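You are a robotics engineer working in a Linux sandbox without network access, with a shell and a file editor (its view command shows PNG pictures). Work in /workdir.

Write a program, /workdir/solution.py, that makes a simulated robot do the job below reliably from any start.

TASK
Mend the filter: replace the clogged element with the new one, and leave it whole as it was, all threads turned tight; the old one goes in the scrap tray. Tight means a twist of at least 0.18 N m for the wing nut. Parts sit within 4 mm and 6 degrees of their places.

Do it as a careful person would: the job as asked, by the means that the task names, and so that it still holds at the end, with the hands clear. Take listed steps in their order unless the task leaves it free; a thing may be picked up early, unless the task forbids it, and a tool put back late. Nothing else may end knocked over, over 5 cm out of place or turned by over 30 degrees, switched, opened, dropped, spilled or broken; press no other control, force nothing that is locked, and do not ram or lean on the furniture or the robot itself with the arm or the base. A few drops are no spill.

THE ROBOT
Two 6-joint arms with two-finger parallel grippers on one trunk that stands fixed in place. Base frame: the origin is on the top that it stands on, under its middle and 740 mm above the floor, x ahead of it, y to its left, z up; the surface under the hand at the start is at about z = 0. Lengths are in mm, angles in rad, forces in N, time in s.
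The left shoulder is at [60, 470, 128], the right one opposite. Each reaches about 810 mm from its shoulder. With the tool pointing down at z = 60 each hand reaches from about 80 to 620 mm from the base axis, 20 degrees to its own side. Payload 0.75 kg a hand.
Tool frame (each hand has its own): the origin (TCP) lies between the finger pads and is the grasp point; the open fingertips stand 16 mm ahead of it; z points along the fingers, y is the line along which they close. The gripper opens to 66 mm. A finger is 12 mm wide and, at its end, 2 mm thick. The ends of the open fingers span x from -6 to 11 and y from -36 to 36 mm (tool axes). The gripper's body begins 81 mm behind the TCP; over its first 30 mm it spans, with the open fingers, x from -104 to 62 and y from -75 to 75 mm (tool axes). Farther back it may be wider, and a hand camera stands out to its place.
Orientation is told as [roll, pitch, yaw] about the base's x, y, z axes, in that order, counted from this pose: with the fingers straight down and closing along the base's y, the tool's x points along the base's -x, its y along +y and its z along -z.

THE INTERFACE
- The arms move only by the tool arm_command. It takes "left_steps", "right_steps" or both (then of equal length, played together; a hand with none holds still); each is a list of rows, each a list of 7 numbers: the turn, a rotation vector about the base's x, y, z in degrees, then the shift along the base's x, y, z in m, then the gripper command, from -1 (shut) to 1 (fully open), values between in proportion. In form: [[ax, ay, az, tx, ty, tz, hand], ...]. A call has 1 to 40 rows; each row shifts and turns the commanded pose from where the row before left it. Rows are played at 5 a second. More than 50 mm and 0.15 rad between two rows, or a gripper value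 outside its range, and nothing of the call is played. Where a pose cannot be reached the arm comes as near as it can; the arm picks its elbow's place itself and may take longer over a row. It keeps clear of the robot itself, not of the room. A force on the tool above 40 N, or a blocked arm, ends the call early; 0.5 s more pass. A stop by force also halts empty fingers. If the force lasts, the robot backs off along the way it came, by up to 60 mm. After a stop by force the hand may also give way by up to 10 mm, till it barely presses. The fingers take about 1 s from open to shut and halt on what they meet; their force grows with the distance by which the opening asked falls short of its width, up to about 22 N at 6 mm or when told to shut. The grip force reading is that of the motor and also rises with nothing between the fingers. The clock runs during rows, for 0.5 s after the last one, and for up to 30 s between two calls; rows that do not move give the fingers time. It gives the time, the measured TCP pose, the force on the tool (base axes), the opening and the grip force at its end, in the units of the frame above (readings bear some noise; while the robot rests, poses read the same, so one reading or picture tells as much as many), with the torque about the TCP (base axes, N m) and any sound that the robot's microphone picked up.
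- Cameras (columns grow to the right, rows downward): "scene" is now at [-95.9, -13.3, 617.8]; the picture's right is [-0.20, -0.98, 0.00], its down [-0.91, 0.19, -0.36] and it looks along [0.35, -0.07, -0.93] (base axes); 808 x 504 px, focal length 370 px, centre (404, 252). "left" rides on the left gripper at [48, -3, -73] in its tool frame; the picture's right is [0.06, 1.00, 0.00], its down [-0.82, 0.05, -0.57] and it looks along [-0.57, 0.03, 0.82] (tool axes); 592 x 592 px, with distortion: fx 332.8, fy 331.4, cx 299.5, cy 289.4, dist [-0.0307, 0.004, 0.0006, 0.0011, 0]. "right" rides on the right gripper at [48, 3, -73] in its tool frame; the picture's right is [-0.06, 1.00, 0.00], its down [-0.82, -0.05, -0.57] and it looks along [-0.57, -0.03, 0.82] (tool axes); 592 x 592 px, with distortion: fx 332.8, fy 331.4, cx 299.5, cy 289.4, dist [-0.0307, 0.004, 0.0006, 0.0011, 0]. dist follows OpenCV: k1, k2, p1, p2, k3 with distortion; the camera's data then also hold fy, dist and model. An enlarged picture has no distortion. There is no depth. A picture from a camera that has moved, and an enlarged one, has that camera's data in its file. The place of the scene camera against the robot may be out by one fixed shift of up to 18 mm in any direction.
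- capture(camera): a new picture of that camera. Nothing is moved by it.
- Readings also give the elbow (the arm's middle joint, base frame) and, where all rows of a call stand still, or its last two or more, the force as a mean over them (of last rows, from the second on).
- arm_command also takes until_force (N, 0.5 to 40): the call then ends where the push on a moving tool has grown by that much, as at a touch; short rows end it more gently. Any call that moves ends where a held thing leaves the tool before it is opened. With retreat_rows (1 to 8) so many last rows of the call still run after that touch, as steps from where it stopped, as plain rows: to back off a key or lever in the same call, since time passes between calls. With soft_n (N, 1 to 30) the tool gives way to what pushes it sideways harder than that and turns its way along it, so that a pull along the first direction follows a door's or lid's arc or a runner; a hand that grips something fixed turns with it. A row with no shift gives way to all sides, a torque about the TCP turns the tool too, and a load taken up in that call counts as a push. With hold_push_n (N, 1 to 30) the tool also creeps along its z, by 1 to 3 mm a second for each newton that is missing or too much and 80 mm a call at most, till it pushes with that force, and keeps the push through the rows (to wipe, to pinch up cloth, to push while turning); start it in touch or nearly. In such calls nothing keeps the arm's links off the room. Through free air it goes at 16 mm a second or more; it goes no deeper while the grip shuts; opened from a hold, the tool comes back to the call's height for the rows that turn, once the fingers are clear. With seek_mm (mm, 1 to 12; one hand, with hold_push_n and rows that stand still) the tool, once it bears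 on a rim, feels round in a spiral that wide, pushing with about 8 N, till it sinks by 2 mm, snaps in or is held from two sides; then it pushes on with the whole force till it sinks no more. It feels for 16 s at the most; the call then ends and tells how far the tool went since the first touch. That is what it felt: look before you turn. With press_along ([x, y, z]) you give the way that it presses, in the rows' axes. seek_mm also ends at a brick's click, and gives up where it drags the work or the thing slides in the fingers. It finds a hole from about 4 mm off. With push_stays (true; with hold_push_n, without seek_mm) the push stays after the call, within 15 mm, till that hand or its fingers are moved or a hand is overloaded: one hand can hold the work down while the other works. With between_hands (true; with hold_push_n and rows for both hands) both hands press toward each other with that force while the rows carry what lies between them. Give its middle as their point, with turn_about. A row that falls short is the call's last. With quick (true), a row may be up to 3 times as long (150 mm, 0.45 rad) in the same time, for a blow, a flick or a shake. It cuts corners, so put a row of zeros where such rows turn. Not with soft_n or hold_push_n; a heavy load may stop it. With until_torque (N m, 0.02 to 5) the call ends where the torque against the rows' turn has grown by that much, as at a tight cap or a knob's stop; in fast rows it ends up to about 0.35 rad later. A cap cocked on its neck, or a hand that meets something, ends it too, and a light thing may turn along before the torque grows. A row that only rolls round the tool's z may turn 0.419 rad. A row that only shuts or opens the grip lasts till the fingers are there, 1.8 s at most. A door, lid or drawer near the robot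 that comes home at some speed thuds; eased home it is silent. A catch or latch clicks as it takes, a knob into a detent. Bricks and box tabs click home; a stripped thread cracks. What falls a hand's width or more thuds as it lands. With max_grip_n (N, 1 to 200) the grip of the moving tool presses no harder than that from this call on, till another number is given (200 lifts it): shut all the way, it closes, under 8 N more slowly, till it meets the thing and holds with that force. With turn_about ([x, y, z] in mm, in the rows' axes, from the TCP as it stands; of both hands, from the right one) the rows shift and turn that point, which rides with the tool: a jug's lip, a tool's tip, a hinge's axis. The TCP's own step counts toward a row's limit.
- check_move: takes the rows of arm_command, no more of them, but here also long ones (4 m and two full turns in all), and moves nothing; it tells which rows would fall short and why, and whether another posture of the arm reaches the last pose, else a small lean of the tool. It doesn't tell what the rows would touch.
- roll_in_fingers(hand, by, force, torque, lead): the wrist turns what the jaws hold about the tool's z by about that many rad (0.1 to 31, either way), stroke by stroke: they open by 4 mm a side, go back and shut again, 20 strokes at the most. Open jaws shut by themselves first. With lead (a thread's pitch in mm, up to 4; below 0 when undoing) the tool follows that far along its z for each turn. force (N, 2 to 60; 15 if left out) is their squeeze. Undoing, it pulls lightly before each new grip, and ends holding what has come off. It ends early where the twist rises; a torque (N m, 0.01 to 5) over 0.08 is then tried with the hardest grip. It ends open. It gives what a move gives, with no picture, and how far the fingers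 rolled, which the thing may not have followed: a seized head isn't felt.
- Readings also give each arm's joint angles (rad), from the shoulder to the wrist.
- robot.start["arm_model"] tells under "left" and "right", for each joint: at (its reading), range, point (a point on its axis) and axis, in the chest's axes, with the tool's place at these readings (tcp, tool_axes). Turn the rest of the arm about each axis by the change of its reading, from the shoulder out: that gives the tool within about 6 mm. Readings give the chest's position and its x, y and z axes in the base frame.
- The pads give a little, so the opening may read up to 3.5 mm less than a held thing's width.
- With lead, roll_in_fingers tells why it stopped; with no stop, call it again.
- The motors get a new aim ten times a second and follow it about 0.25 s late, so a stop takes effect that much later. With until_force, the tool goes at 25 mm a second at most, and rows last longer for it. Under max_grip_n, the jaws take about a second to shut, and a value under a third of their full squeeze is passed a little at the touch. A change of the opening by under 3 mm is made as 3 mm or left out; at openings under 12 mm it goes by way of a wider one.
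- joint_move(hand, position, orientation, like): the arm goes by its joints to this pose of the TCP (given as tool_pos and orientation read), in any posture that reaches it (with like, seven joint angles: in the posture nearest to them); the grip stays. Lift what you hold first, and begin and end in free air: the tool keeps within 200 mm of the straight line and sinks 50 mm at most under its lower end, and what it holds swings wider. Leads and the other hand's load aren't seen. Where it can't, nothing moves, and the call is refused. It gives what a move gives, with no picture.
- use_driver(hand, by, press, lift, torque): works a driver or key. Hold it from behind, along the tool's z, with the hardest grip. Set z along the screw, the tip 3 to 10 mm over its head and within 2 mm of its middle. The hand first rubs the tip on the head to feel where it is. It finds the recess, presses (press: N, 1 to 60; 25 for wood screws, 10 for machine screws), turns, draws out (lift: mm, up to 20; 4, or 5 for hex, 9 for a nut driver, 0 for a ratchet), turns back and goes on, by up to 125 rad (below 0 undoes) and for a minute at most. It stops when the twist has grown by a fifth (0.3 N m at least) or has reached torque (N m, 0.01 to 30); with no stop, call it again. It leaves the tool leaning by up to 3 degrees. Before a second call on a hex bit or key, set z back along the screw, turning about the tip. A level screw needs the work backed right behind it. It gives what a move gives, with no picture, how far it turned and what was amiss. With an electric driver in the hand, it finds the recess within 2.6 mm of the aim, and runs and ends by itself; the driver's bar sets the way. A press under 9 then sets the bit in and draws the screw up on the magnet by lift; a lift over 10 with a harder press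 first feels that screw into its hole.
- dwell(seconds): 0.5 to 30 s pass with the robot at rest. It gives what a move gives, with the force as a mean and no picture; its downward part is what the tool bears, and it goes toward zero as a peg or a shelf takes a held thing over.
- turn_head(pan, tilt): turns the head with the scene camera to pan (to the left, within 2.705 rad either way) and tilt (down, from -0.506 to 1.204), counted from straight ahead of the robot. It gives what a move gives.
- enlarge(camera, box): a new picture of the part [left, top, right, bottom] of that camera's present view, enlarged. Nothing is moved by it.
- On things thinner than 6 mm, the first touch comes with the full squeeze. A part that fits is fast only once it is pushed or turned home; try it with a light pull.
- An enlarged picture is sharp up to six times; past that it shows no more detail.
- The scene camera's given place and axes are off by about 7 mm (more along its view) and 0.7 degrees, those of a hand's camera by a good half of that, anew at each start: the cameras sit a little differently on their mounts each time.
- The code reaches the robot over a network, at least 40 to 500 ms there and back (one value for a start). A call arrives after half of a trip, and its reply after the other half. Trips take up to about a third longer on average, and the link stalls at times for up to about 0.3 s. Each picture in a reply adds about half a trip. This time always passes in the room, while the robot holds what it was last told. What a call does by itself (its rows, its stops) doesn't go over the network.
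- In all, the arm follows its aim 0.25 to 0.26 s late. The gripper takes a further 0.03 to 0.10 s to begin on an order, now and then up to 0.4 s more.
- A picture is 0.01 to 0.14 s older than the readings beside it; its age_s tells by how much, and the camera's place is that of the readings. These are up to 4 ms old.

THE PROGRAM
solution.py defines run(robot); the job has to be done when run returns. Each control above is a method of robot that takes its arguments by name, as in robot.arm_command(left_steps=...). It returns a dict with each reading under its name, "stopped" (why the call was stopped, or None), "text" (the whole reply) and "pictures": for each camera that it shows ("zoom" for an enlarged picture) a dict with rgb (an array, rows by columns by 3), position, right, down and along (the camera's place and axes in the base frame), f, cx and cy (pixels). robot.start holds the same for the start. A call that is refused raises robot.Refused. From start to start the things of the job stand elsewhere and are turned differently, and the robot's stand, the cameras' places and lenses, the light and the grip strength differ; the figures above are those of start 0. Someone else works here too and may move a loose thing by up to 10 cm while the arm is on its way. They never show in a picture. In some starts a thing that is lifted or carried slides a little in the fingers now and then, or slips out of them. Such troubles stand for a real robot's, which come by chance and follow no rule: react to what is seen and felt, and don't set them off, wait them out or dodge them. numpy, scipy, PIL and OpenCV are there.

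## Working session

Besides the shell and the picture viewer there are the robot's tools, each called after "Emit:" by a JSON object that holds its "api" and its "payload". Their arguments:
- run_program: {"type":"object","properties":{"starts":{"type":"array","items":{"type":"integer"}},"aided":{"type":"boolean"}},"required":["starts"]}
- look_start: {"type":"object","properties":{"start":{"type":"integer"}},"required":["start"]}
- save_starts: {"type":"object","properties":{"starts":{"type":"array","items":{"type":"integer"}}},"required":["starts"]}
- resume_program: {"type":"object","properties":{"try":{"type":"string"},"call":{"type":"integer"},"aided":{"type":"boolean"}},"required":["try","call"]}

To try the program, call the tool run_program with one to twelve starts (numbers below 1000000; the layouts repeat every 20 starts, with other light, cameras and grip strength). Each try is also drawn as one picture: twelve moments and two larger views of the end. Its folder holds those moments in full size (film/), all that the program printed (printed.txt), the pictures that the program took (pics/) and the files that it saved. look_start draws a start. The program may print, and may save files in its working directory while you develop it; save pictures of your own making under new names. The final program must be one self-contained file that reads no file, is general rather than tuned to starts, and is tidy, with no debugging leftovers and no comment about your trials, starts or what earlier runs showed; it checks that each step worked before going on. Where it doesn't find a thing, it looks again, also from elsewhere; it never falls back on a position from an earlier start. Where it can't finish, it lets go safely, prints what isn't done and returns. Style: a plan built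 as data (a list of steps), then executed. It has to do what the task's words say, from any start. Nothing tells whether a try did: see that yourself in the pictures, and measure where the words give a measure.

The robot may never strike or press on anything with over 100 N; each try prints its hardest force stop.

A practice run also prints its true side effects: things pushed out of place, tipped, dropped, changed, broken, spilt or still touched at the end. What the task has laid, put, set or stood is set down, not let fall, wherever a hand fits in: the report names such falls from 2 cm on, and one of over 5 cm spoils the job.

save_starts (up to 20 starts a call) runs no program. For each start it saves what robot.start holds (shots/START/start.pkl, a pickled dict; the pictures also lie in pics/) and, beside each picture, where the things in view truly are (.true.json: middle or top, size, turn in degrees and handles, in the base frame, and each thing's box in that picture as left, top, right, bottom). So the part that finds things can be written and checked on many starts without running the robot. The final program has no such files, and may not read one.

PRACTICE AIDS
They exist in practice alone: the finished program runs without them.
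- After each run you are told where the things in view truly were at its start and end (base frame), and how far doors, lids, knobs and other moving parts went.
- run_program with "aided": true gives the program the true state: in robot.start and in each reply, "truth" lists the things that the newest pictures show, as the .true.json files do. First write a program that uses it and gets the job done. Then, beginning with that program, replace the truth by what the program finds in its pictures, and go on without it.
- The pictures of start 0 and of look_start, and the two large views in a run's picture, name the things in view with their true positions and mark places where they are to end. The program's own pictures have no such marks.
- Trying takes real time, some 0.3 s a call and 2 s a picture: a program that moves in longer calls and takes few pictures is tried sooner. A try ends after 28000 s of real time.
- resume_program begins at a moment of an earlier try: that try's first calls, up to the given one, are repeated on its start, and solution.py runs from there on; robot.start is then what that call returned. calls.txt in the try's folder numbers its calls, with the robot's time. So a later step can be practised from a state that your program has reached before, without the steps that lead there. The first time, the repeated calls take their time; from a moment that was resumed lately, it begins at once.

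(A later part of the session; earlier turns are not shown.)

```bash
cd /workdir && cat src/40_arm.py src/50_hand.py
```

```text
# ---------------------------------------------------------------- arms

JOINTS = [0, 1, 3, 4, 5, 6]
DEAD_BAND = np.array([5.3, 13.0, 8.0, 1.0, 1.0, 6.0]) / 1000
SAG = np.array([0.0, -17.0, -10.0, 0.0, -1.0, 0.0]) / 1000
FULL_OPENING = 66.0
ROLL_LIMIT = 2.95
LEAST_BEND = 0.42


class Trouble(Exception):
    """Something did not work, and may be tried again."""


class Link:
    """The robot, with the newest of all its readings."""

    def __init__(self, robot):
        self.robot, self.state = robot, dict(robot.start)

    def call(self, control, **arguments):
        try:
            reply = getattr(self.robot, control)(**arguments)
        except self.robot.Refused as refusal:
            raise Trouble(f"{control} was refused: {refusal}") from refusal
        self.state.update(reply)
        return reply

    def picture(self, camera, box=None):
        if box is None:
            return self.call("capture", camera=camera)["pictures"][camera]
        return self.call("enlarge", camera=camera, box=box)["pictures"]["zoom"]


class Arm:
    """One arm. Its joints sag and trail their command by a dead band, which every move makes up for."""

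    def __init__(self, link, side):
        self.link, self.side = link, side
        model, chest = link.state["arm_model"][side], np.array(link.state["chest position"])
        self.zero = np.array(model["at"])[JOINTS]
        self.limits = np.array(model["range"])[JOINTS]
        self.limits[2, 0] = 0.15
        self.pivots = np.array(model["point"])[JOINTS] + chest
        self.axes = np.array([unit(axis) for axis in np.array(model["axis"])[JOINTS]])
        self.tool_zero = Pose(rot(rotvec(np.array(model["tool_axes"]).T)), np.array(model["tcp"]) + chest)
        self.shoulder = self.pivots[1]
        self.inwards = -np.sign(self.shoulder[1])
        self.roll_sign = np.sign(self.axes[5] @ -self.tool_zero.z)
        self.sag = SAG.copy()
        self.command, self.command_known = self.joints + self.sag, False
        self.grip = 1.0

    def reading(self, name):
        return np.array(self.link.state[f"{self.side}_{name}"], float)

    @property
    def read_pose(self):
        turn = Rotation.from_euler("xyz", self.reading("orientation")).as_matrix()
        return Pose(turn @ FINGERS_DOWN, self.reading("tool_pos"))

    @property
    def opening(self):
        return float(self.reading("opening"))

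    @property
    def twist(self):
        """The torque against a clockwise turn, with the wrist's own friction in it."""
        return float(self.reading("moment")[2])

    @property
    def joints(self):
        return self.inverse(self.read_pose, self.reading("joint angles")[JOINTS])[0]

    def bearing(self, place):
        return np.arctan2(place[1] - self.shoulder[1], place[0] - self.shoulder[0])

    def reach_to(self, place):
        return apart(place, self.shoulder)

    def forward(self, joints):
        """The tool's pose and its Jacobian."""
        chain, axes, pivots = Pose(), [], []
        for axis, pivot, turn in zip(self.axes, self.pivots, rot(self.axes * (joints - self.zero)[:, None])):
            axes.append(chain.R @ axis)
            pivots.append(chain(pivot))
            chain = chain @ Pose(turn, pivot - turn @ pivot)
        tool = chain @ self.tool_zero
        return tool, np.vstack([np.cross(axes, tool.p - np.array(pivots)).T, np.array(axes).T])

    def inverse(self, pose, joints):
        """Joint angles near the given ones for a pose, and whether they reach it; the place goes before the turn."""
        joints, scale = np.array(joints, float), np.repeat([1.0, 60.0], 3)
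        low, high = self.limits.T
        for _ in range(25):
            tool, jacobian = self.forward(joints)
            miss = np.r_[pose.p - tool.p, rotvec(pose.R @ tool.R.T)] * scale
            if np.abs(miss).max() < 0.01:
                return joints, True
            jacobian = jacobian * scale[:, None]
            for _ in range(2):
                step = np.linalg.solve(jacobian.T @ jacobian + 4 * np.eye(6), jacobian.T @ miss)
                jacobian = jacobian * ~((joints <= low) & (step < 0) | (joints >= high) & (step > 0))
            joints = np.clip(joints + step / max(1, np.abs(step).max() / 0.4), low, high)
        return joints, False

    def joints_for(self, pose, joints):
        """Joint angles near the given ones that bring the TCP to a pose's place, turned as nearly as can be."""
        joints = self.inverse(pose, joints)[0]
        if np.linalg.norm(self.forward(joints)[0].p - pose.p) > 8:
            raise Trouble("the arm does not reach so far")
        return joints

    def posture(self, pose):
        """Joint angles with the elbow up for a pose, and whether they reach it with elbow and wrist bent."""
        seed = np.array([self.bearing(pose.p) * np.sign(self.axes[0][2]), 0.2, 1.2, 0.0, 1.7, 0.0])
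        tool = self.forward(seed)[0]
        twist = Pose(tool.R.T @ swing(pose.z, tool.z) @ pose.R).yaw
        seed[5] = np.clip(-twist * self.roll_sign, -ROLL_LIMIT, ROLL_LIMIT)
        joints, reached = self.inverse(pose, seed)
        room = np.minimum(joints - self.limits[:, 0], self.limits[:, 1] - joints).min()
        return joints, reached and room > 0.06 and min(joints[2], joints[4]) > LEAST_BEND

    def send(self, commands, still=1, **options):
        """Plays one row for each joint command, and tells whether the call was stopped."""
        commands = [self.command] + list(commands)
        commands += commands[-1:] * still
        aims = [self.forward(command)[0] for command in commands]
        rows = [[float(x) for x in (*np.degrees(rotvec(b.R @ a.R.T)), *((b.p - a.p) / 1000), self.grip)]
                for a, b in zip(aims, aims[1:])]
        for first in range(0, len(rows), 40):
            reply = self.link.call("arm_command", **{self.side + "_steps": rows[first:first + 40]}, **options)
            self.command = commands[:first + 41][-1]
            if reply["stopped"] or "out of reach" in reply["text"] or "hold_push_n" in options:
                self.command, self.command_known = self.joints + self.sag / 2, False
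                if "on the row's line" in (reply["stopped"] or ""):
                    here = self.forward(self.command)[0].p
                    self.command = commands[np.argmin([np.linalg.norm(aim.p - here) for aim in aims])]
                return True
        return False

    def follow(self, path, free=True, **options):
        """Takes the joints along a path; in free air it learns how far they sag."""
        last, command, commands = self.joints, self.command, []
        way, run = np.zeros(6), np.zeros(6)
        for joints in path:
            step = np.where(np.abs(joints - last) > 0.0008, joints - last, 0.0)
            run = np.where(step * way < 0, 0.0, run) + np.abs(step)
            way = np.where(step != 0, np.sign(step), way)
            command = np.where(step != 0, joints + self.sag + DEAD_BAND * way, command)
            last = last + step
            commands.append(command)
        stopped = self.send(self.in_short_rows(commands), **options)
        if free and not stopped:
            shortfall = np.clip(last - self.joints, -0.01, 0.01)
            self.sag = np.clip(self.sag + 0.5 * shortfall * (run > 0.002), SAG - 0.025, SAG + 0.025)
        return stopped

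    def in_short_rows(self, commands):
        rows, last = [], self.command
        for command in commands:
            a, b = self.forward(last)[0], self.forward(command)[0]
            count = int(max(np.linalg.norm(b.p - a.p) / 45, np.linalg.norm(rotvec(b.R @ a.R.T)) / 0.14)) + 1
            rows += [last + (command - last) * (k + 1) / count for k in range(count)]
            last = command
        return rows

    def through(self, postures, step=30.0, **options):
        """Moves the TCP along straight lines from posture to posture."""
        path, start = [], self.joints
        for end in postures:
            a, b = self.forward(start)[0], self.forward(end)[0]
            turn = max(np.linalg.norm(rotvec(b.R @ a.R.T)), abs(end[5] - start[5]) / 2)
            count = int(np.ceil(max(np.linalg.norm(b.p - a.p) / step, turn / 0.12, 1)))
            for share in np.arange(1, count + 1) / count:
                blend = start + share * (end - start)
                path.append(self.joints_for(Pose(self.forward(blend)[0].R, a.p + share * (b.p - a.p)), blend))
            start = end
        return self.follow(path, **options)

    def jump(self, joints):
        """Goes by the joints to a posture in free air, after which the command is known exactly."""
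        aim = self.forward(joints + self.sag)[0]
        angles = Rotation.from_matrix(aim.R @ FINGERS_DOWN).as_euler("xyz")
        reply = self.link.call("joint_move", hand=self.side, position=aim.p.tolist(), orientation=angles.tolist(),
                               like=np.insert(joints, 2, 0.0).tolist())
        self.command_known = not reply["stopped"]
        self.command = (joints if self.command_known else self.joints) + self.sag

    def make_command_known(self):
        if not self.command_known:
            self.jump(self.joints)

    def relax(self):
        """Leaves each joint where it is, with its command in the middle of its dead band."""
        self.send([self.joints + self.sag], still=0)

    def roll(self, by, rate=0.4, **options):
        """Turns the last joint alone; by > 0 is counter-clockwise seen from above."""
        by, start, goal = by * self.roll_sign, self.command, self.command.copy()
        goal[5] = np.clip(self.joints[5] + by + DEAD_BAND[5] * np.sign(by), -ROLL_LIMIT - 0.05, ROLL_LIMIT + 0.05)
        count = int(abs(goal[5] - start[5]) / rate) + 1
        return self.send([start + (goal - start) * (k + 1) / count for k in range(count)], **options)

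    def turn_on(self, by):
        """Takes the last joint's command a little farther, whatever holds the joint back."""
        return self.send([self.command + np.eye(6)[5] * by * self.roll_sign], still=3)

    def set_opening(self, opening, **options):
        self.grip = 2 * min(opening, FULL_OPENING) / FULL_OPENING - 1
        self.send([], still=2, **options)


def hand_points():
    """Points on the open gripper, what is mounted on it and the wrist, in the tool's frame."""
    fingers = [block(np.linspace(*xs, 3), (-y, y), [z]) for xs, y, z in (
        ((-6, 11), 36, 16), ((-16, 13), 46, -5), ((-26, 15), 56, -25), ((-35, 25), 66, -55))]
    rail = block((-35, 0, 30), np.linspace(-75, 75, 10), (-81, -111))
    bracket = [block([x], (-23, 0, 23), [z]) for x, z in ((-52, -90), (-70, -81), (-88, -93), (-106, -105), (-100, -135))]
    camera = block((44, 62), (-12, 12), (-66, -90))
    return np.vstack(fingers + bracket + [rail, camera, lathe((40, -150), (55, -200), (55, -240), sides=10)])


HAND_POINTS = hand_points()
FINGERTIPS = HAND_POINTS[HAND_POINTS[:, 2] > 0]
TIP_ROOM = 3.0
MOST_PIXELS_A_MM = 5.0


def tool_pose(place, yaw, lean=0.0):
    """Fingers down with the camera looking towards yaw; a lean swings the fingertips that way too."""
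    return Pose(rot(UP * yaw) @ rot([0, -np.radians(lean), 0]) @ FINGERS_DOWN, place)


class Hand(Arm):
    """An arm with its camera, and what the pictures have told about the errors of its readings."""

    def __init__(self, link, side):
        super().__init__(link, side)
        self.wide = View(link.state["pictures"][side])
        self.lens, self.lens_share = self.read_pose.inv @ self.wide.camera, 0.0
        self.gains = self.wide.gains
        self.skew, self.offset = np.eye(3), np.zeros(3)
        self.held, self.gripped, self.in_hand, self.lean = None, None, None, 0
        self.knows_filter = self.resting = False

    # -------- where it is

    def skew_at(self, place):
        heading = rot(UP * self.bearing(place))
        return heading @ self.skew @ heading.T

    @property
    def pose(self):
        read = self.read_pose
        return Pose(self.skew_at(read.p) @ read.R, read.p + self.offset)

    def as_read(self, pose):
        return Pose(self.skew_at(pose.p - self.offset).T @ pose.R, pose.p - self.offset)

    def correct(self, move):
        """Takes note that the tool truly is at move @ pose."""
        true, read = move @ self.pose, self.read_pose
        heading = rot(UP * self.bearing(read.p))
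        self.skew, self.offset = heading.T @ true.R @ read.R.T @ heading, true.p - read.p

    # -------- what it holds

    @property
    def load(self):
        """The pose of the held part."""
        return self.pose @ self.in_hand

    def outline(self, pose, loaded=True):
        """Points on the hand, on the forearm and on what is held, with the tool at a pose."""
        wrist = pose([0, 0, -200])
        forearm = wrist - UP * 45 + np.outer((50, 100), unit((self.shoulder - wrist) * LEVEL))
        load = [pose(self.in_hand(self.held.envelope))] if self.held and loaded else []
        return np.vstack([pose(HAND_POINTS), forearm] + load)

    def hold(self, part, gripped_at, lean):
        """Takes note of a part, which fingers shut across its axis set square, and of the lean to put it down with."""
        grip = gripped_at.inv @ part.pose
        if abs(grip.z[1]) < 0.5:
            grip = Pose(swing(grip.z, grip.z * [1, 0, 1]) @ grip.R, grip.p * [1, part.capsized, 1])
        self.gripped = self.in_hand = grip
        self.held, self.lean, part.place = part, lean, "hand"

    def see_load(self, view):
        """Sees how far the held part has slid between the pads, and whether it has clearly tipped."""
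        view, middle = view.taken_from(self.lens), self.held.middle
        bodies = [(self.held.shape, self.in_hand), (finger_shape(self.opening), Pose())]
        slid, share = locate(view, bodies, 0, [self.in_hand], 8, [3, 1, 3, 0.5, 0.5, 3], middle)
        if share < 0.85:
            starts = [self.gripped.turned(rot([0, tip, 0]), np.zeros(3)) for tip in (0, -0.2, 0.2)]
            tipped, tipped_share = locate(view, bodies, 0, starts, 8, [3, 1, 3, 1, 3, 3], middle)
            if tipped_share > share + 0.12:
                slid, share = tipped, tipped_share
        if share > GOOD_SHARE:
            self.in_hand = slid

    def holding_at(self, place):
        """The pose of the tool that has the held part upright with its foot at a place."""
        load = self.load
        return self.pose.turned(swing(load.z, UP), load.p).shifted(place - load.p)

    def laying(self, place, yaw):
        """The pose of the tool that has the held part on a place, or as near as the fingertips allow."""
        pose = tool_pose(np.zeros(3), yaw, self.lean)
        pose = pose.shifted(place - self.held.underside(pose @ self.in_hand))
        return pose.shifted(UP * max(0.0, place[2] + TIP_ROOM - pose(FINGERTIPS)[:, 2].min()))

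    # -------- short moves

    def go(self, goal, **options):
        """Moves straight to a pose nearby."""
        return self.through([self.joints_for(self.as_read(goal), self.joints)], **options)

    def settle(self, goal, across=0.8, along=2.0, tries=4, **options):
        """Moves to a pose nearby until it is there within so many mm across and along the vertical."""
        for _ in range(tries):
            miss = self.pose.p - goal.p
            turn = np.linalg.norm(rotvec(self.pose.R @ goal.R.T))
            if np.hypot(*miss[:2]) < across and abs(miss[2]) < along and turn < 0.025:
                break
            if self.go(goal, **options):
                raise Trouble("the hand met something on its way")

    def touch_down(self, goal):
        """Goes down to a pose, but not beyond a touch; tells whether it touched something."""
        for _ in range(6):
            before = self.pose.p[2]
            if not self.go(goal, step=2.5, free=False, until_force=6):
                return self.pose.p[2] > goal.p[2] + 4
            if before - self.pose.p[2] < 0.8:
                return True
        return True

    def ease_to(self, goal, stride=6.0):
        """Goes up or down to a pose in short strides while the soft arm follows; tells whether it did to the end."""
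        rise = goal.p[2] - self.pose.p[2]
        for left in np.linspace(rise, 0, int(abs(rise) / stride) + 2)[1:]:
            aim = goal.shifted(-UP * left)
            if self.go(aim, step=3, free=False) or (aim.p[2] - self.pose.p[2]) * np.sign(rise) > 5:
                return False
        return True

    # -------- its camera

    def view(self, box=None):
        view = View(self.link.picture(self.side, box), self.gains)
        view.camera, self.gains = self.pose @ self.lens, view.gains
        return view

    def look(self, points, margin, most_pixels_a_mm=MOST_PIXELS_A_MM):
        """An enlarged picture of some points and so many mm around them."""
        wide = self.wide.taken_from(self.pose @ self.lens)
        scale = wide.f / max(wide.camera.inv(points)[:, 2].mean(), 60)
        return self.view(box_around(wide, points, margin * scale + 12, max(0.42, scale / most_pixels_a_mm)))

    @property
    def bodies(self):
        """What rides in front of the camera: the held part, then the fingers."""
        load = [(self.held.shape, self.load)] if self.held else []
        return load + [(finger_shape(self.opening), self.pose)]

    def find_lens(self):
        """Finds where the camera sits from how it sees the open fingers, until it has had a clear view of them."""
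        if self.lens_share > 0.8:
            return
        view = self.look(self.pose(block((-20, 12), (-42, 42), (16, -5))), 6, np.inf)
        fingers, share = locate(view, self.bodies, 0, [self.pose], 12, [5, 5, 5, 0.4, 0.4, 0.4], np.array([0, 0, 16.0]))
        if share > max(self.lens_share, 0.4):
            self.lens, self.lens_share = fingers.inv @ view.camera, share
```

```bash
cd /workdir && cat src/60_bench.py
```

```text
# ---------------------------------------------------------------- the parts

YAWS = np.radians(np.arange(0, 360, 15))
SMALL_LEANS = (0, 7, 14)
ALL_LEANS = (0, -7, 7, -14, 14, -21, 21, -28, 28)
TIP_FROM, TIP_TO = -44, 54
CAPSIZED = 127
SEAT_TOLERANCE = 2.5
BULGES = np.vstack([np.zeros(3), lathe((40, 0), (80, 0), (130, 0), sides=8), UP * 70, UP * 140])

Grip = namedtuple("Grip", "hand pose last_lean")


@dataclass(eq=False)
class Part:
    """A loose part of the filter.

    level counts the parts under it. top_grip (where it is width wide), side_grip (for when it has fallen over)
    and hollow (where its bore begins) are heights above its foot.
    """
    name: str
    shape: list
    colour: str
    level: int
    seat: float
    radius: float
    height: float
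    top_grip: float
    width: float
    side_grip: float
    hollow: float = 0.0
    rest_tilts: tuple = (0, 90)
    two_ended: bool = False
    winged: bool = False
    is_scrap: bool = False
    place: str = None
    pose: Pose = None

    @property
    def middle(self):
        return UP * self.height / 2

    @property
    def seated(self):
        return self.place == "filter" and abs(self.pose.p[2] - self.seat) < SEAT_TOLERANCE

    @property
    def fallen(self):
        return self.pose.tilt > 45

    @property
    def capsized(self):
        return self.pose.tilt > CAPSIZED

    @property
    def small(self):
        return self.height < 30

    @property
    def yaws(self):
        return YAWS[:12] if self.winged else YAWS[:1]

    @property
    def envelope(self):
        return lathe((self.radius, 0), (self.radius, self.height), sides=12)

    def grip_point(self, pose):
        return pose(UP * (self.top_grip if pose.tilt < 45 else self.side_grip if pose.tilt < CAPSIZED else -2))

    def forget(self):
        self.place = self.pose = None

    def showing(self, foot):
        """Its shape without what is down in the filter's bowl, with its foot at a height."""
        sunk = BOWL_RIM - foot if self.radius < BOWL_RADIUS else 0.0
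        return [replace(solid, points=np.maximum(solid.points, [-np.inf, -np.inf, sunk])) for solid in self.shape]

    def underside(self, pose):
        """The place under its middle, as low as its lowest point."""
        return np.r_[pose(self.middle)[:2], pose(all_points(self.shape))[:, 2].min()]

    def resting(self, place, yaw, tilt):
        """Its pose on a place, with its top tipped towards yaw."""
        pose = Pose(rot(UP * yaw) @ rot([0, np.radians(tilt), 0]))
        return pose.shifted(place - self.underside(pose))

    def rests(self, place):
        """Its poses on a place, in one group for each way of resting."""
        return [[self.resting(place, yaw, tilt) for yaw in (YAWS if tilt % 180 else self.yaws)] for tilt in self.rest_tilts]

    def come_to_rest(self, pose, floor):
        """The pose at rest on a floor that is nearest to a pose."""
        if self.two_ended and pose.tilt > CAPSIZED:
            pose = pose @ Pose(FINGERS_DOWN, UP * self.height)
        rest = self.resting(UP * floor, pose.yaw, min(self.rest_tilts, key=lambda tilt: abs(tilt - pose.tilt)))
        return rest.shifted((self.grip_point(pose) - self.grip_point(rest)) * LEVEL)

    def tool_poses(self, pose, lean):
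        """The poses of the tool that grip it; a nut that is yet to be put down may get any yaw."""
        point = self.grip_point(pose)
        if pose.tilt < 45:
            yaws = pose.yaw + np.array([-0.5, 0.5]) * np.pi if self.winged and pose is self.pose else YAWS
            return [tool_pose(point + UP * 0.12 * abs(lean), yaw, lean) for yaw in yaws]
        if pose.tilt > CAPSIZED:
            tools = [tool_pose(point, pose.yaw + yaw, lean) for yaw in YAWS]
            return [tool.shifted(tool.R[:, 1] * side * (self.radius - 2.5)) for tool in tools for side in (-1, 1)
                    if abs(tool.R[:, 1] @ pose.z) < 0.05 and tool.z @ pose.z > 0.7]
        if lean == TIP_FROM:
            turns = (0, 180) if self.two_ended else (0,)
        else:
            turns = (0, 180, 90, 270) if self.small else (0, 180)
        tools = [tool_pose(point, pose.yaw + np.radians(turn), lean) for turn in turns]
        sunk = max(0.0, self.underside(pose)[2] + TIP_ROOM - tools[0](FINGERTIPS)[:, 2].min())
        return [tool.shifted(tool.z * sunk / tool.z[2]) for tool in tools]


def job_parts():
    """From the bottom of the filter up."""
    element = dict(level=0, seat=40, radius=27.5, height=66, top_grip=62, width=55.2, side_grip=33, two_ended=True)
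    return {part.name: part for part in (
        Part("clogged element", element_shape("black", "brown", "black"), "brown", is_scrap=True, **element),
        Part("new element", element_shape("yellow", "cream", "bore"), "yellow", **element),
        Part("spring", spring_shape(), "steel", level=1, seat=106, radius=14, height=16,
             top_grip=18.5, width=27.1, side_grip=8, two_ended=True),
        Part("cover", cover_shape(), "blue", level=2, seat=76, radius=39, height=68,
             top_grip=70, width=32.5, side_grip=64, hollow=50, rest_tilts=(0, 90, 135, 180)),
        Part("wing nut", nut_shape(), "brass", level=3, seat=144, radius=22, height=24,
             top_grip=18.5, width=17.2, side_grip=16, rest_tilts=(0, 90, 119), winged=True))}


# ---------------------------------------------------------------- the bench

class Bench:
    """What stands where, as last seen, and the ways to get at it."""

    def __init__(self, link, hands):
        self.link, self.hands, self.parts = link, hands, job_parts()
        self.filter = self.tray = self.leaflet = self.overview = None
        self.head, self.scene_shift, self.gains = None, np.zeros(3), (1.0, 1.0, 1.0)
        self.bad_spots, self.failed_grips = [], []

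    # -------- what is where

    def parts_on(self, *places, without=None):
        return [part for part in self.parts.values() if part.place in places and part is not without]

    def seat_of(self, part):
        return self.filter.shifted(UP * part.seat)

    def goal_of(self, part):
        return self.tray.shifted(UP * TRAY_FLOOR) if part.is_scrap else self.seat_of(part)

    def is_on_stud(self, place):
        return apart(place, self.filter.p) < 20

    def note(self, part, pose):
        """Takes note that a part rests at about a pose."""
        middle = pose(part.middle)
        if self.is_on_stud(middle):
            part.place, part.pose = "filter", standing(self.filter.p + UP * pose.p[2], pose.yaw)
        elif np.all(np.abs(self.tray.inv(middle)[:2]) < (66, 71)):
            part.place, part.pose = "tray", part.come_to_rest(pose, TRAY_FLOOR)
        else:
            on_plate = np.all(np.abs(self.filter.inv(middle)[:2]) < (54, 74))
            part.place, part.pose = "table", part.come_to_rest(pose, PLATE_TOP * on_plate)

    def is_open(self, place):
        """Whether a loose thing can stand there, as neither the filter nor the leaflet does."""
        if self.filter is not None and apart(place, self.filter.p) < 45:
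            return False
        return self.leaflet is None or not np.all(np.abs(self.leaflet.inv(place)[:2] - (300, 0)) < (390, 215))

    def filter_shape(self, without=None):
        """The base with what sits on it; only the base and a seated cover are sure enough to measure by."""
        solids, top = list(BASE), BOWL_RIM
        for part in self.parts_on("filter", without=without):
            weight = 0.5 * (part.name == "cover" and part.seated)
            solids += placed(part.showing(part.pose.p[2]), self.filter.inv @ part.pose, weight)
            top = part.pose.p[2] + part.height
        return solids + stud_shape(top)

    def with_filter(self, part, pose):
        """Three bodies: the filter, a part on its stud, and the stud's end."""
        return [(self.filter_shape(without=part), self.filter), (part.showing(pose.p[2]), pose),
                (stud_shape(pose.p[2] + part.height), self.filter)]

    def among_others(self, view, shape, pose):
        """A body with those that may hide it, from far to near, and its number."""
        bodies = [(shape, pose)] + [(part.shape, part.pose) for part in self.parts_on("table") if part.shape is not shape]
        if self.filter is not None:
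            bodies.append((self.filter_shape(), self.filter))
        bodies.sort(key=lambda body: -apart(body[1].p, view.camera.p))
        return bodies, [solids is shape for solids, _ in bodies].index(True)

    def look_alikes(self, colour):
        """The known bodies that a search for a colour could take for a part."""
        bodies = [(part.shape, part.pose) for part in self.parts_on("table", "tray")]
        if self.filter is not None:
            bodies += [(self.filter_shape()[colour != "brown":], self.filter), (MAST_FOOT, standing(self.hands[0].offset))]
        return bodies + ([] if self.leaflet is None else [(LEAFLET, self.leaflet)])

    # -------- searching; a camera is a function that gives a view, or with a box an enlarged one

    def turn_head(self, pan, tilt):
        if self.head != (pan, tilt):
            self.link.call("turn_head", pan=pan, tilt=tilt)
            self.head = (pan, tilt)

    def scene_view(self, box=None):
        view = View(self.link.picture("scene", box), self.gains)
        view.camera, self.gains = view.camera.shifted(self.scene_shift), view.gains
        return view

    def search_table(self, camera, shape, colour, rests, marked=None, beyond=-np.inf):
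        """Yields (pose, share) for each place where a shape may be, in one of its groups of rest poses."""
        points, wide = all_points(shape), camera()
        slack = [20, 20, 15 if self.filter is None else 4, 0.7, 0.7, 10]
        places = likely_places(wide, marked or shape, colour, self.look_alikes(colour))
        for place in [place for place in places if place[0] > beyond and self.is_open(place)][:5]:
            view = camera(box_around(wide, points + place, 24, 0.2))
            bodies, own = self.among_others(view, shape, standing(place))
            pose, share = best_of(locate(view, bodies, own, [rest.shifted(place) for rest in group], 35, slack,
                                         points.mean(axis=0) * UP) for group in rests)
            bodies[own] = (shape, pose)
            yield pose, share * ramp(open_share(view, bodies, own), 0.15, 0.5)

    def search_stud(self, camera, part):
        """Looks whether a part sits on the stud. Returns its pose there and its share."""
        view = camera(box_around(camera(), self.filter(all_points(BASE + stud_shape(0))), 24, 0.2))
        bodies = self.with_filter(part, self.seat_of(part))
        base = locate(view, bodies, 0, [self.filter], 20, [8, 8, 4, 0.7, 0.7, 2], UP * 70)[0]
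        starts = [standing(self.seat_of(part).p + UP * rise, yaw) for yaw in part.yaws for rise in (0, 8)[:1 + part.winged]]
        return locate(view.taken_from(self.filter @ base.inv @ view.camera), bodies, 1, starts, 3,
                      [0.7, 0.7, 3, 1, 1, 15], part.middle)

    def search_part(self, camera, part):
        if len(self.parts_on("filter")) == part.level:
            yield self.search_stud(camera, part)
        yield from self.search_table(camera, part.shape, part.colour, part.rests(np.zeros(3)))

    # -------- planning

    def tall_obstacles(self, hand):
        clouds = [MAST + hand.offset, ARM_FOOT + hand.shoulder * LEVEL + hand.offset]
        return [Solid(cloud) for cloud in clouds + ([] if self.leaflet is None else [self.leaflet(LEAFLET_FRAME)])]

    def obstacles(self, hand, part, at_stud=False):
        """Envelopes of all that a hand has to keep clear of while it deals with a part."""
        clouds = [self.filter(cloud) for cloud in FILTER_ENVELOPES] + [self.tray(wall) for wall in TRAY_WALLS]
        clouds += [other.pose(other.envelope) for other in self.parts_on("table", "tray", "filter", without=part)
                   if not (at_stud and other.place == "filter")]
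        return [Solid(cloud) for cloud in clouds] + self.tall_obstacles(hand)

    def crossing(self, hand, goal):
        """Postures that take a hand to a pose, over the filter and what is on the table and around what is taller."""
        shares, obstacles, ways = np.linspace(0, 1, 13)[:, None], self.tall_obstacles(hand), []
        blends = hand.joints + shares * (hand.posture(hand.as_read(goal))[0] - hand.joints)
        turns = [hand.forward(blend)[0].R for blend in blends]
        for bulge in BULGES:
            places = hand.pose.p + shares * (goal.p - hand.pose.p) + np.sin(np.pi * shares) * bulge
            points = np.array([hand.outline(Pose(turn, place)) for turn, place in zip(turns, places)])
            lack = (np.where(apart(points, self.filter.p) < 90, STUD_TOP + 20, 90) - points[..., 2]).max(axis=1)
            rises = maximum_filter1d(lack + places[:, 2], 3).clip(places[:, 2])[:, None] * UP - places * UP
            room = room_among(obstacles, points + rises[:, None]).min(axis=1)
            ways.append((np.linalg.norm(bulge) + np.sum(np.maximum(0, 25 - room) ** 2), places + rises))
            if ways[0][0] == 0:
                break
        for _, places in sorted(ways, key=lambda way: way[0]):
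            with suppress(Trouble):
                return [hand.joints_for(Pose(turn, place - hand.offset), blend)
                        for turn, place, blend in zip(turns, places, blends)] + [blends[-1]]
        raise Trouble("the arm does not reach so far")

    def handiest(self, hand, part, poses):
        """Of poses of the tool at one place, the one with most room for hand and arm: (cost, pose), or None."""
        if not poses or hand.reach_to(poses[0].p) > 580 + 4 * (180 - poses[0].tilt):
            return None
        at_stud = self.is_on_stud(poses[0].p)
        lift = UP * (STUD_TOP + 14 - part.seat if at_stud else 80)
        obstacles, best = self.obstacles(hand, part, at_stud), (np.inf, None)
        for pose in poses:
            points = hand.outline(pose, loaded=False)
            room = room_among(obstacles, points)
            cost = max(0.0, 30 - room[pose.inv(points)[:, 2] < -20].min()) ** 2 / 15
            cost += 50 * (part.place != "hand" and abs(pose.R[:, 1] @ part.pose.z) > 0.7)
            cost += 25 * sum(grip.hand is hand and apart(grip.pose.p, pose.p) < 30 and abs(wrap(grip.pose.yaw - pose.yaw)) < 0.6
                             for grip in self.failed_grips)
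            if min(room.min(), points[:, 2].min()) < 2 or cost >= best[0]:
                continue
            for goal in (pose.shifted(lift), pose):
                joints, reached = hand.posture(hand.as_read(goal))
                cost += abs(joints[5]) + 30 * max(0.0, 0.8 - joints[2]) if reached else np.inf
            if cost < best[0]:
                best = (cost, pose)
        return best if best[1] else None

    def route(self, part, start, end, leans):
        """The handiest grip on a part at one pose that also serves at another, if one is given; or None."""
        best = (np.inf, None)
        for lean in leans:
            for hand in self.hands:
                if 2 * abs(lean) < best[0]:
                    there = self.handiest(hand, part, part.tool_poses(end, lean)) if end else (0.0, None)
                    here = there and self.handiest(hand, part, part.tool_poses(start, lean))
                    if here and 2 * abs(lean) + here[0] + there[0] < best[0]:
                        best = (2 * abs(lean) + here[0] + there[0], Grip(hand, here[1], lean))
        return best[1]

    def way_on(self, part, pose):
        """The grip that takes a standing part to its goal, or tips a fallen one up or a capsized one on its side."""
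        if pose.tilt < 45:
            return self.route(part, pose, self.goal_of(part), ALL_LEANS if part.is_scrap else SMALL_LEANS)
        lean = TIP_FROM if pose.tilt < CAPSIZED else TIP_TO + 90 - pose.tilt
        grip = self.route(part, pose, None, [lean])
        return grip and grip._replace(last_lean=min(TIP_TO, lean + pose.tilt))

    def free_spots(self, hand):
        """Yields bare places on the table for the part that a hand holds, the handiest first."""
        part, goal = hand.held, self.goal_of(hand.held).p
        spots = block(np.arange(-80, 520, 20), np.arange(-440, 441, 20), [0])
        room = room_among(self.obstacles(hand, part), spots + UP * 5) - part.radius
        pixels = self.overview.project(spots[:, None] + lathe((part.radius + 25, 0), (part.radius, 0), (8, 0), sides=16))
        free = np.all(self.overview.shows(pixels) & (shade(self.overview.sample(pixels), "green") > 0.3), axis=1)
        free &= (room > 35) & (hand.reach_to(spots) > 220) & (apart(spots, hand.offset) > 120)
        for place in self.bad_spots:
            free &= apart(spots, place) > 90
        cost = apart(spots, self.filter.p) + 3 * np.maximum(0, 70 - room)
        for user in {hand, hand if hand.reach_to(goal) < 560 else min(self.hands, key=lambda other: other.reach_to(goal))}:
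            cost += np.maximum(0, user.reach_to(spots) - 380) ** 2 / 100
        while free.any():
            spot = spots[free][np.argmin(cost[free])]
            free &= apart(spots, spot) > 45
            yield spot

    def landing(self, hand, onward):
        """A free spot for the held part, with a way on from it if so asked, and the tool's pose there; or None."""
        part = hand.held

        def rest_after(pose):
            return part.come_to_rest(pose @ hand.in_hand, 0.0)

        for spot in self.free_spots(hand):
            poses = [hand.laying(spot, yaw) for yaw in YAWS]
            if onward and rest_after(poses[0]).tilt > 45:
                poses = [pose for pose in poses if self.way_on(part, rest_after(pose))]
            best = self.handiest(hand, part, poses)
            if best and (not onward or best[0] < 20 and self.way_on(part, rest_after(best[1]))):
                return spot, best[1]
        return None
```

```bash
cd /workdir && cat src/70_job.py src/90_main.py
```

```text
# ---------------------------------------------------------------- the job

HEAD_POSES = ((0.0, 1.0), (-0.55, 1.1), (0.55, 1.1), (-1.5, 1.05), (1.5, 1.05))
FIXTURE_YAWS = np.radians(np.arange(-90, 90, 15))
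SHUT = 2.0
THREAD_LENGTH = 8.0
TIGHT = 0.18
FIRM = 2 * TIGHT
MOST_STROKES = 30


class Job:
    def __init__(self, robot):
        self.link = Link(robot)
        self.hands = [Hand(self.link, side) for side in ("right", "left")]
        self.bench = Bench(self.link, self.hands)

    # -------- getting about

    def cross(self, hand, goal):
        """Takes a hand up, over whatever stands between, and down to a pose."""
        hand.resting = False
        stopped = hand.through(self.bench.crossing(hand, goal))
        self.feel_grip(hand)
        if stopped and np.linalg.norm(hand.pose.p - goal.p) > 25:
            raise Trouble("the hand met something on its way")
        hand.make_command_known()

    def rest(self, hand):
        if not hand.resting:
            pose = tool_pose(hand.shoulder * [1, 0.92, 0] + [150, 0, 350] + hand.offset, hand.inwards * np.pi / 4)
            if self.bench.filter is None:
                hand.jump(hand.posture(pose)[0])
            else:
                self.cross(hand, pose)
            hand.resting = True

    def travel(self, hand, goal):
        for other in self.hands:
            if other is not hand:
                self.rest(other)
        self.cross(hand, goal)

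    def let_go(self, hand):
        """Opens the fingers and draws them back, clear of what they held."""
        hand.set_opening(FULL_OPENING)
        hand.held = None
        hand.go(hand.pose.shifted(hand.pose.z * -38), step=10, free=False)
        hand.make_command_known()

    # -------- looking

    def head_cameras(self):
        """Yields the head's camera from one head pose after another, with the hands out of its sight."""
        self.stand_clear()
        for pan, tilt in HEAD_POSES:
            self.bench.turn_head(pan, tilt)
            yield self.bench.scene_view

    def all_cameras(self):
        """After the head's camera, yields that of each hand from above the filter, looking this way and that."""
        yield from self.head_cameras()
        centre = self.bench.filter.p
        for hand in sorted(self.hands, key=lambda hand: hand.reach_to(centre)):
            place = hand.shoulder * LEVEL + unit((centre - hand.shoulder) * LEVEL) * min(hand.reach_to(centre) - 60, 420)
            for turn in (0.0, 1.3, 2.6, -1.3, -2.6):
                self.travel(hand, tool_pose(place + UP * 290, hand.bearing(centre) + turn))
                yield hand.view

    def find_fixture(self, shape, colour, yaws, **options):
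        """Searches the table for something that is no part of the job's. Returns its pose, or None."""
        rests = [[standing(np.zeros(3), yaw) for yaw in yaws]]
        pose, share = best_of((found for camera in self.head_cameras()
                               for found in self.bench.search_table(camera, shape, colour, rests, **options)), GOOD_SHARE)
        return pose if share > GOOD_SHARE else None

    def find_tray(self):
        found = self.find_fixture(TRAY, "red", FIXTURE_YAWS)
        if found is None:
            raise Trouble("the scrap tray is not to be seen")
        self.bench.tray = standing(found.p * LEVEL, found.yaw)

    def find(self, part):
        """Searches for a part whose place is not known."""
        if part.place is None:
            pose, share = best_of((found for camera in self.all_cameras()
                                   for found in self.bench.search_part(camera, part)), SURE_SHARE)
            if share < GOOD_SHARE:
                raise Trouble(f"the {part.name} is not to be seen")
            self.bench.note(part, pose)

    def pin(self, hand, doubt, part=None):
        """Corrects a hand's pose by how its camera sees the filter's base. Returns the picture."""
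        bench = self.bench
        doubt = doubt if hand.knows_filter else 45
        points = np.vstack([bench.filter(all_points(BASE)), bench.filter.p + UP * (STUD_TOP + 10)])
        view = hand.look(np.vstack([points, hand.load(hand.held.envelope)]) if hand.held else points, doubt)
        bodies = bench.with_filter(part, part.pose) if part else [(bench.filter_shape(), bench.filter)]
        found, share = locate(view, bodies + hand.bodies, 0, [bench.filter], doubt, [15, 15, 15, 4, 4, 4], UP * 70)
        if share < 0.45:
            hand.knows_filter = False
            raise Trouble("the filter is not seen from the hand")
        hand.correct(bench.filter @ found.inv)
        for other in self.hands:
            if not other.knows_filter:
                other.offset = hand.offset.copy()
        hand.knows_filter = True
        return view.taken_from(hand.pose @ hand.lens)

    def sight(self, hand, part, doubt):
        """Looks where a part is, which is within doubt mm of where it was."""
        bench, in_filter = self.bench, part.place == "filter"
        if in_filter:
            view = self.pin(hand, doubt, part)
            starts = [standing(part.pose.p, yaw) for yaw in part.yaws]
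            found, share = locate(view, bench.with_filter(part, part.pose) + hand.bodies, 1, starts, 3,
                                  [0.7, 0.7, 4, 1, 1, 15], part.middle)
        else:
            view = hand.look(part.pose(part.envelope), doubt + 6)
            bodies, own = bench.among_others(view, part.shape, part.pose)
            place = part.underside(part.pose)
            finds = (locate(view, bodies + hand.bodies, own, group, doubt, [15, 15, 8, 3, 3, 15], part.middle)
                     for group in [[part.pose]] + (part.rests(place) if doubt > 10 else []))
            found, share = best_of(((pose, share * ramp(abs(part.underside(pose)[2] - place[2]), 36, 14))
                                    for pose, share in finds), SURE_SHARE)
        if share < (0.35 if in_filter else 0.5):
            part.forget()
            raise Trouble(f"the {part.name} is not where it was")
        bench.note(part, found)
        if not in_filter:
            hand.offset = hand.offset + UP * (part.grip_point(part.pose) - part.grip_point(found))[2]

    def feel_grip(self, hand):
        """Makes sure that the fingers still hold their part."""
        part = hand.held
        if part and hand.opening < SHUT:
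            hand.held = None
            part.forget()
            raise Trouble(f"the {part.name} has slipped out of the fingers")

    def check_grip(self, hand, view=None):
        self.feel_grip(hand)
        hand.see_load(view or hand.look(hand.load(hand.held.envelope), 10))

    def is_bare(self, hand, spot):
        ring = spot + lathe(*[(radius, 0) for radius in np.arange(5, hand.held.radius + 20, 6)], sides=24)
        view = hand.look(np.vstack([ring, hand.load(hand.held.envelope)]), 8)
        self.check_grip(hand, view)
        pixels = view.project(ring)
        pixels = pixels[view.shows(pixels)]
        pixels = pixels[~covered(view, hand.bodies, 15)[tuple(pixels.astype(int).T[::-1])]]
        return len(pixels) < 10 or np.mean(shade(view.sample(pixels[None]), "green") > 0.2) > 0.9

    # -------- taking

    def any_grip(self, part, leans=ALL_LEANS):
        grip = self.bench.route(part, part.pose, None, leans)
        if grip is None:
            part.forget()
            raise Trouble(f"the {part.name} is out of reach")
        return grip

    def approach(self, part, grip):
        """Brings the open fingers down around a part."""
        hand, planned, point = grip.hand, part.pose, part.grip_point(part.pose)
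        top = planned(all_points(part.shape))[:, 2].max() - grip.pose.p[2]
        above = (STUD_TOP - grip.pose.p[2] if part.place == "filter" else top) + (55 if hand.knows_filter else 70)
        back = grip.pose.z * LEVEL * (-1.5 if grip.pose.R[2, 0] < 0 else 0)
        self.bench.failed_grips.append(grip)
        self.travel(hand, grip.pose.shifted((UP + back) * above))
        hand.find_lens()
        for rise, doubt, near in ((top + 26, 30, (2.0, 4.0)), (0, 10, (1.0, 1.5)), (0, 6, (1.0, 1.5))):
            self.sight(hand, part, doubt)
            shift, alike = part.grip_point(part.pose) - point, planned.z @ part.pose.z
            turn = wrap(part.pose.yaw - planned.yaw, np.pi) if part.winged or abs(planned.z[2]) < 0.9 else 0.0
            if part.place != "filter" and (np.linalg.norm(shift) > 30 or abs(turn) > 0.5
                                           or (abs(alike) if part.two_ended else alike) < 0.85):
                raise Trouble(f"the {part.name} lies otherwise than thought")
            hand.settle(grip.pose.turned(rot(UP * turn), point).shifted(shift + UP * rise), *near, step=10)
        self.bench.failed_grips.pop()

    def pinch(self, hand, part):
        hand.set_opening(0)
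        if hand.opening < SHUT or not part.fallen and abs(hand.opening - part.width) > 4:
            raise Trouble(f"the fingers did not shut on the {part.name}")

    def lift(self, hand, part, gripped_at, last_lean):
        rise = STUD_TOP + 12 - part.pose.p[2] if part.place == "filter" else 30
        hand.hold(part, gripped_at, last_lean)
        hand.go(gripped_at.shifted(UP * rise), step=7, free=False)
        self.check_grip(hand)

    def take(self, part, grip):
        hand = grip.hand
        self.approach(part, grip)
        if part.fallen and part.small:
            hand.go(hand.pose.shifted(-UP * 4), step=2, free=False)
        self.pinch(hand, part)
        self.lift(hand, part, hand.pose, grip.last_lean)
        return hand

    def pick_up(self, part):
        """Takes a part so that it can go to its goal; if need be, first stands it up or passes it on by the table."""
        for _ in range(6):
            grip = self.bench.way_on(part, part.pose)
            if grip and not part.fallen:
                return self.take(part, grip)
            self.set_aside(self.take(part, grip or self.any_grip(part)))
        raise Trouble(f"the {part.name} cannot be brought to its place")

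    # -------- putting

    def hover_over_goal(self, hand, height):
        """Carries the held part to so many mm above its goal."""
        part = hand.held
        best = self.bench.handiest(hand, part, part.tool_poses(self.bench.goal_of(part), hand.lean))
        if best is None:
            raise Trouble(f"there is no room to put the {part.name} down")
        self.travel(hand, best[1].shifted(UP * height))

    def set_down(self, hand, spot):
        part, pose = hand.held, hand.laying(spot, hand.pose.yaw)
        hand.settle(pose.shifted(UP * 14), 4, 4, step=15)
        touched = hand.touch_down(pose.shifted(-UP * 14))
        self.feel_grip(hand)
        if not touched or hand.pose.p[2] > pose.p[2] + 12:
            raise Trouble(f"the {part.name} did not come down on its place")
        self.bench.note(part, hand.load)
        self.let_go(hand)
        if hand.lean in ALL_LEANS:
            self.sight(hand, part, 12)

    def set_aside(self, hand):
        """Puts the held part on a bare spot of the table, if possible one from which it can go on."""
        for _ in range(4):
            landing = self.bench.landing(hand, onward=True) or self.bench.landing(hand, onward=False)
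            if landing is None:
                break
            spot, pose = landing
            self.bench.bad_spots.append(spot)
            self.travel(hand, pose.shifted(UP * 80))
            if self.is_bare(hand, spot):
                self.set_down(hand, spot)
                self.bench.bad_spots.pop()
                return
        raise Trouble(f"there is no free place for the {hand.held.name}")

    def line_up(self, hand, height):
        """Holds the part upright on the stud's axis, with its foot at a height."""
        place = self.bench.filter.p + UP * height
        for _ in range(5):
            self.check_grip(hand, self.pin(hand, 12))
            load = hand.load
            if apart(load(UP * hand.held.hollow), place) < 0.6 and abs(load.p[2] - height) < 2.5 and load.tilt < 1.5:
                return
            hand.settle(hand.holding_at(place), 0.5, 2.0, step=8)

    def slide_on(self, hand):
        """Lowers the held part over the stud until it stands on its seat, or the nut on its thread."""
        part = hand.held
        seat = self.bench.seat_of(part).p + UP * THREAD_LENGTH * part.winged
        self.hover_over_goal(hand, STUD_TOP + 20 - part.seat)
        for height in sorted({STUD_TOP + 6, STUD_TOP + 6 - part.hollow}, reverse=True):
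            self.line_up(hand, height)
        for _ in range(3):
            hand.ease_to(hand.holding_at(seat - UP * 4))
            self.feel_grip(hand)
            if hand.load.p[2] < seat[2] + 3:
                return self.bench.note(part, standing(seat, hand.load.yaw))
            hand.send([], still=3, hold_push_n=8, seek_mm=3, press_along=[0, 0, -1])
        raise Trouble(f"the {part.name} does not go down over the stud")

    # -------- turning the nut

    def reach_for_nut(self, nut):
        grip = self.any_grip(nut, leans=[0])
        self.approach(nut, grip)
        return grip.hand

    def grip_hub(self, hand, nut, way):
        """Rolls the open fingers to where a half turn that way begins, and shuts them between the wings."""
        middle = -way * hand.roll_sign * np.pi / 2
        for _ in range(3):
            self.sight(hand, nut, 6)
            square = wrap(nut.pose.yaw + np.pi / 2 - hand.pose.yaw, np.pi) * hand.roll_sign + hand.joints[5]
            by = (middle + wrap(square - middle + 0.15 * np.sign(middle), np.pi) - 0.15 * np.sign(middle)
                  - hand.joints[5]) * hand.roll_sign
            if abs(by) < 0.3:
                break
            hand.roll(by)
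        hand.settle(tool_pose(nut.grip_point(nut.pose), hand.pose.yaw + by), 1.2, 1.5, step=6)
        self.pinch(hand, nut)
        hand.relax()

    def roll_back(self, hand, way):
        hand.set_opening(FULL_OPENING)
        hand.make_command_known()
        hand.roll(-way * np.pi)

    def twist_home(self, hand, friction):
        """Turns the gripped nut on in small steps until it is firm; tells whether it is."""
        for _ in range(24):
            if hand.twist - friction > FIRM or -hand.joints[5] * hand.roll_sign > ROLL_LIMIT - 0.03:
                break
            hand.turn_on(-0.05)
        return hand.twist - friction > FIRM

    # -------- the steps of the plan

    def ready_cameras(self):
        for hand in self.hands:
            self.rest(hand)
            for _ in range(3):
                hand.find_lens()
                if hand.lens_share > SURE_SHARE:
                    break
                hand.roll(hand.inwards * 0.7)

    def survey(self):
        bench, cover = self.bench, self.bench.parts["cover"]
        self.stand_clear()
        bench.filter = bench.leaflet = None
        for part in bench.parts.values():
            part.forget()
        cover_on = placed(cover.shape, standing(UP * cover.seat))
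        found = self.find_fixture(BASE + cover_on, "blue", FIXTURE_YAWS, marked=cover_on)
        if found is None:
            raise Trouble("the filter is not to be seen")
        bench.scene_shift = bench.scene_shift - UP * found.p[2]
        bench.filter = standing(found.p * LEVEL, found.yaw)
        for name in ("clogged element", "spring", "cover", "wing nut"):
            bench.note(bench.parts[name], bench.seat_of(bench.parts[name]))
        bench.overview = next(self.head_cameras())()
        bench.leaflet = self.find_fixture(LEAFLET, "paper", np.radians(np.arange(-40, 41, 10)), beyond=found.p[0])
        self.find_tray()
        self.find(bench.parts["new element"])

    def unscrew(self, nut):
        """Turns the nut until it rises no more and follows a light pull, then puts it aside."""
        self.find(nut)
        if nut.place != "filter":
            return
        hand, heights = self.reach_for_nut(nut), []
        for _ in range(MOST_STROKES):
            self.grip_hub(hand, nut, 1)
            heights.append(nut.pose.p[2] - nut.seat)
            if len(heights) > 3 and heights[-1] > 0.7 * THREAD_LENGTH and heights[-1] - heights[-4] < 0.9:
                gripped_at = hand.pose
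                if hand.ease_to(gripped_at.shifted(UP * 11)):
                    self.lift(hand, nut, gripped_at, 0)
                    return self.set_aside(hand)
                hand.relax()
            hand.roll(np.pi)
            self.roll_back(hand, 1)
        raise Trouble("the wing nut does not come free")

    def take_off(self, part):
        self.find(part)
        if part.place == "filter":
            self.set_aside(self.take(part, self.any_grip(part)))

    def scrap(self, part):
        bench = self.bench
        self.find_tray()
        self.find(part)
        if part.place == "tray":
            return
        hand = self.pick_up(part)
        self.hover_over_goal(hand, 80)
        view = hand.look(bench.tray(all_points(TRAY)), 80)
        self.check_grip(hand, view)
        found, share = locate(view, [(TRAY, bench.tray)] + hand.bodies, 0, [bench.tray], 80, [20, 20, 8, 2, 2, 15], UP * 30)
        if share < 0.4:
            raise Trouble("the scrap tray is not where it was")
        bench.tray = standing(found.p * LEVEL, found.yaw)
        hand.settle(hand.holding_at(bench.tray.p + UP * 60), 4, 8)
        self.set_down(hand, bench.goal_of(part).p)
        if part.place != "tray":
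            raise Trouble(f"the {part.name} is not in the scrap tray")

    def fit(self, part):
        self.find(part)
        if part.place != "filter":
            hand = self.pick_up(part)
            self.slide_on(hand)
            self.let_go(hand)
            self.sight(hand, part, 8)
        if not part.seated and not part.winged:
            self.take_off(part)
            raise Trouble(f"the {part.name} was not down on its seat")

    def tighten(self, nut):
        self.fit(nut)
        hand, free_twists = self.reach_for_nut(nut), [0.15]
        for _ in range(MOST_STROKES):
            self.grip_hub(hand, nut, -1)
            if not hand.roll(-np.pi, rate=0.15, until_torque=TIGHT):
                free_twists.append(hand.twist)
            elif self.twist_home(hand, np.median(free_twists)) and abs(hand.opening - nut.width) < 6:
                break
            self.roll_back(hand, -1)
        else:
            raise Trouble("the wing nut does not get tight")
        self.let_go(hand)
        self.sight(hand, nut, 8)
        if not nut.seated:
            raise Trouble("the wing nut is stuck above its seat")

    def stand_clear(self):
        for hand in self.hands:
            self.rest(hand)

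    # -------- when something has gone wrong

    def make_safe(self):
        """Puts what is held on the table, and opens the fingers."""
        for hand in self.hands:
            if hand.held:
                self.set_aside(hand)
            elif hand.opening < FULL_OPENING - 2:
                self.let_go(hand)

    def let_go_where_it_is(self):
        """Lowers what is still held onto whatever is under it."""
        for hand in self.hands:
            if hand.held:
                hand.touch_down(hand.pose.shifted(-UP * (hand.held.underside(hand.load)[2] + 10)))
                self.let_go(hand)


# ---------------------------------------------------------------- the plan

ATTEMPTS = 8
PLAN = [
    ("get the hands' cameras ready", Job.ready_cameras, []),
    ("look over the bench", Job.survey, []),
    ("unscrew the wing nut", Job.unscrew, ["wing nut"]),
    ("take the cover off", Job.take_off, ["cover"]),
    ("take the spring off", Job.take_off, ["spring"]),
    ("put the clogged element in the scrap tray", Job.scrap, ["clogged element"]),
    ("fit the new element", Job.fit, ["new element"]),
    ("put the spring back", Job.fit, ["spring"]),
    ("put the cover back", Job.fit, ["cover"]),
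    ("put the wing nut on", Job.fit, ["wing nut"]),
    ("tighten the wing nut", Job.tighten, ["wing nut"]),
    ("take the hands clear", Job.stand_clear, []),
]


def carry_out(job, action, names, first=Job.make_safe):
    """Tries a step until it has worked; tells whether it has."""
    for _ in range(ATTEMPTS):
        try:
            first(job)
            action(job, *(job.bench.parts[name] for name in names))
            return True
        except Trouble as trouble:
            print(f"  {trouble}")
    return False


def run(robot):
    job = Job(robot)
    for number, (title, action, names) in enumerate(PLAN):
        print(title)
        if not carry_out(job, action, names):
            print("Not done: " + "; ".join(title for title, _, _ in PLAN[number:]))
            if not carry_out(job, Job.stand_clear, []):
                carry_out(job, Job.stand_clear, [], first=Job.let_go_where_it_is)
            return
    print("Done: the filter is mended.")
```

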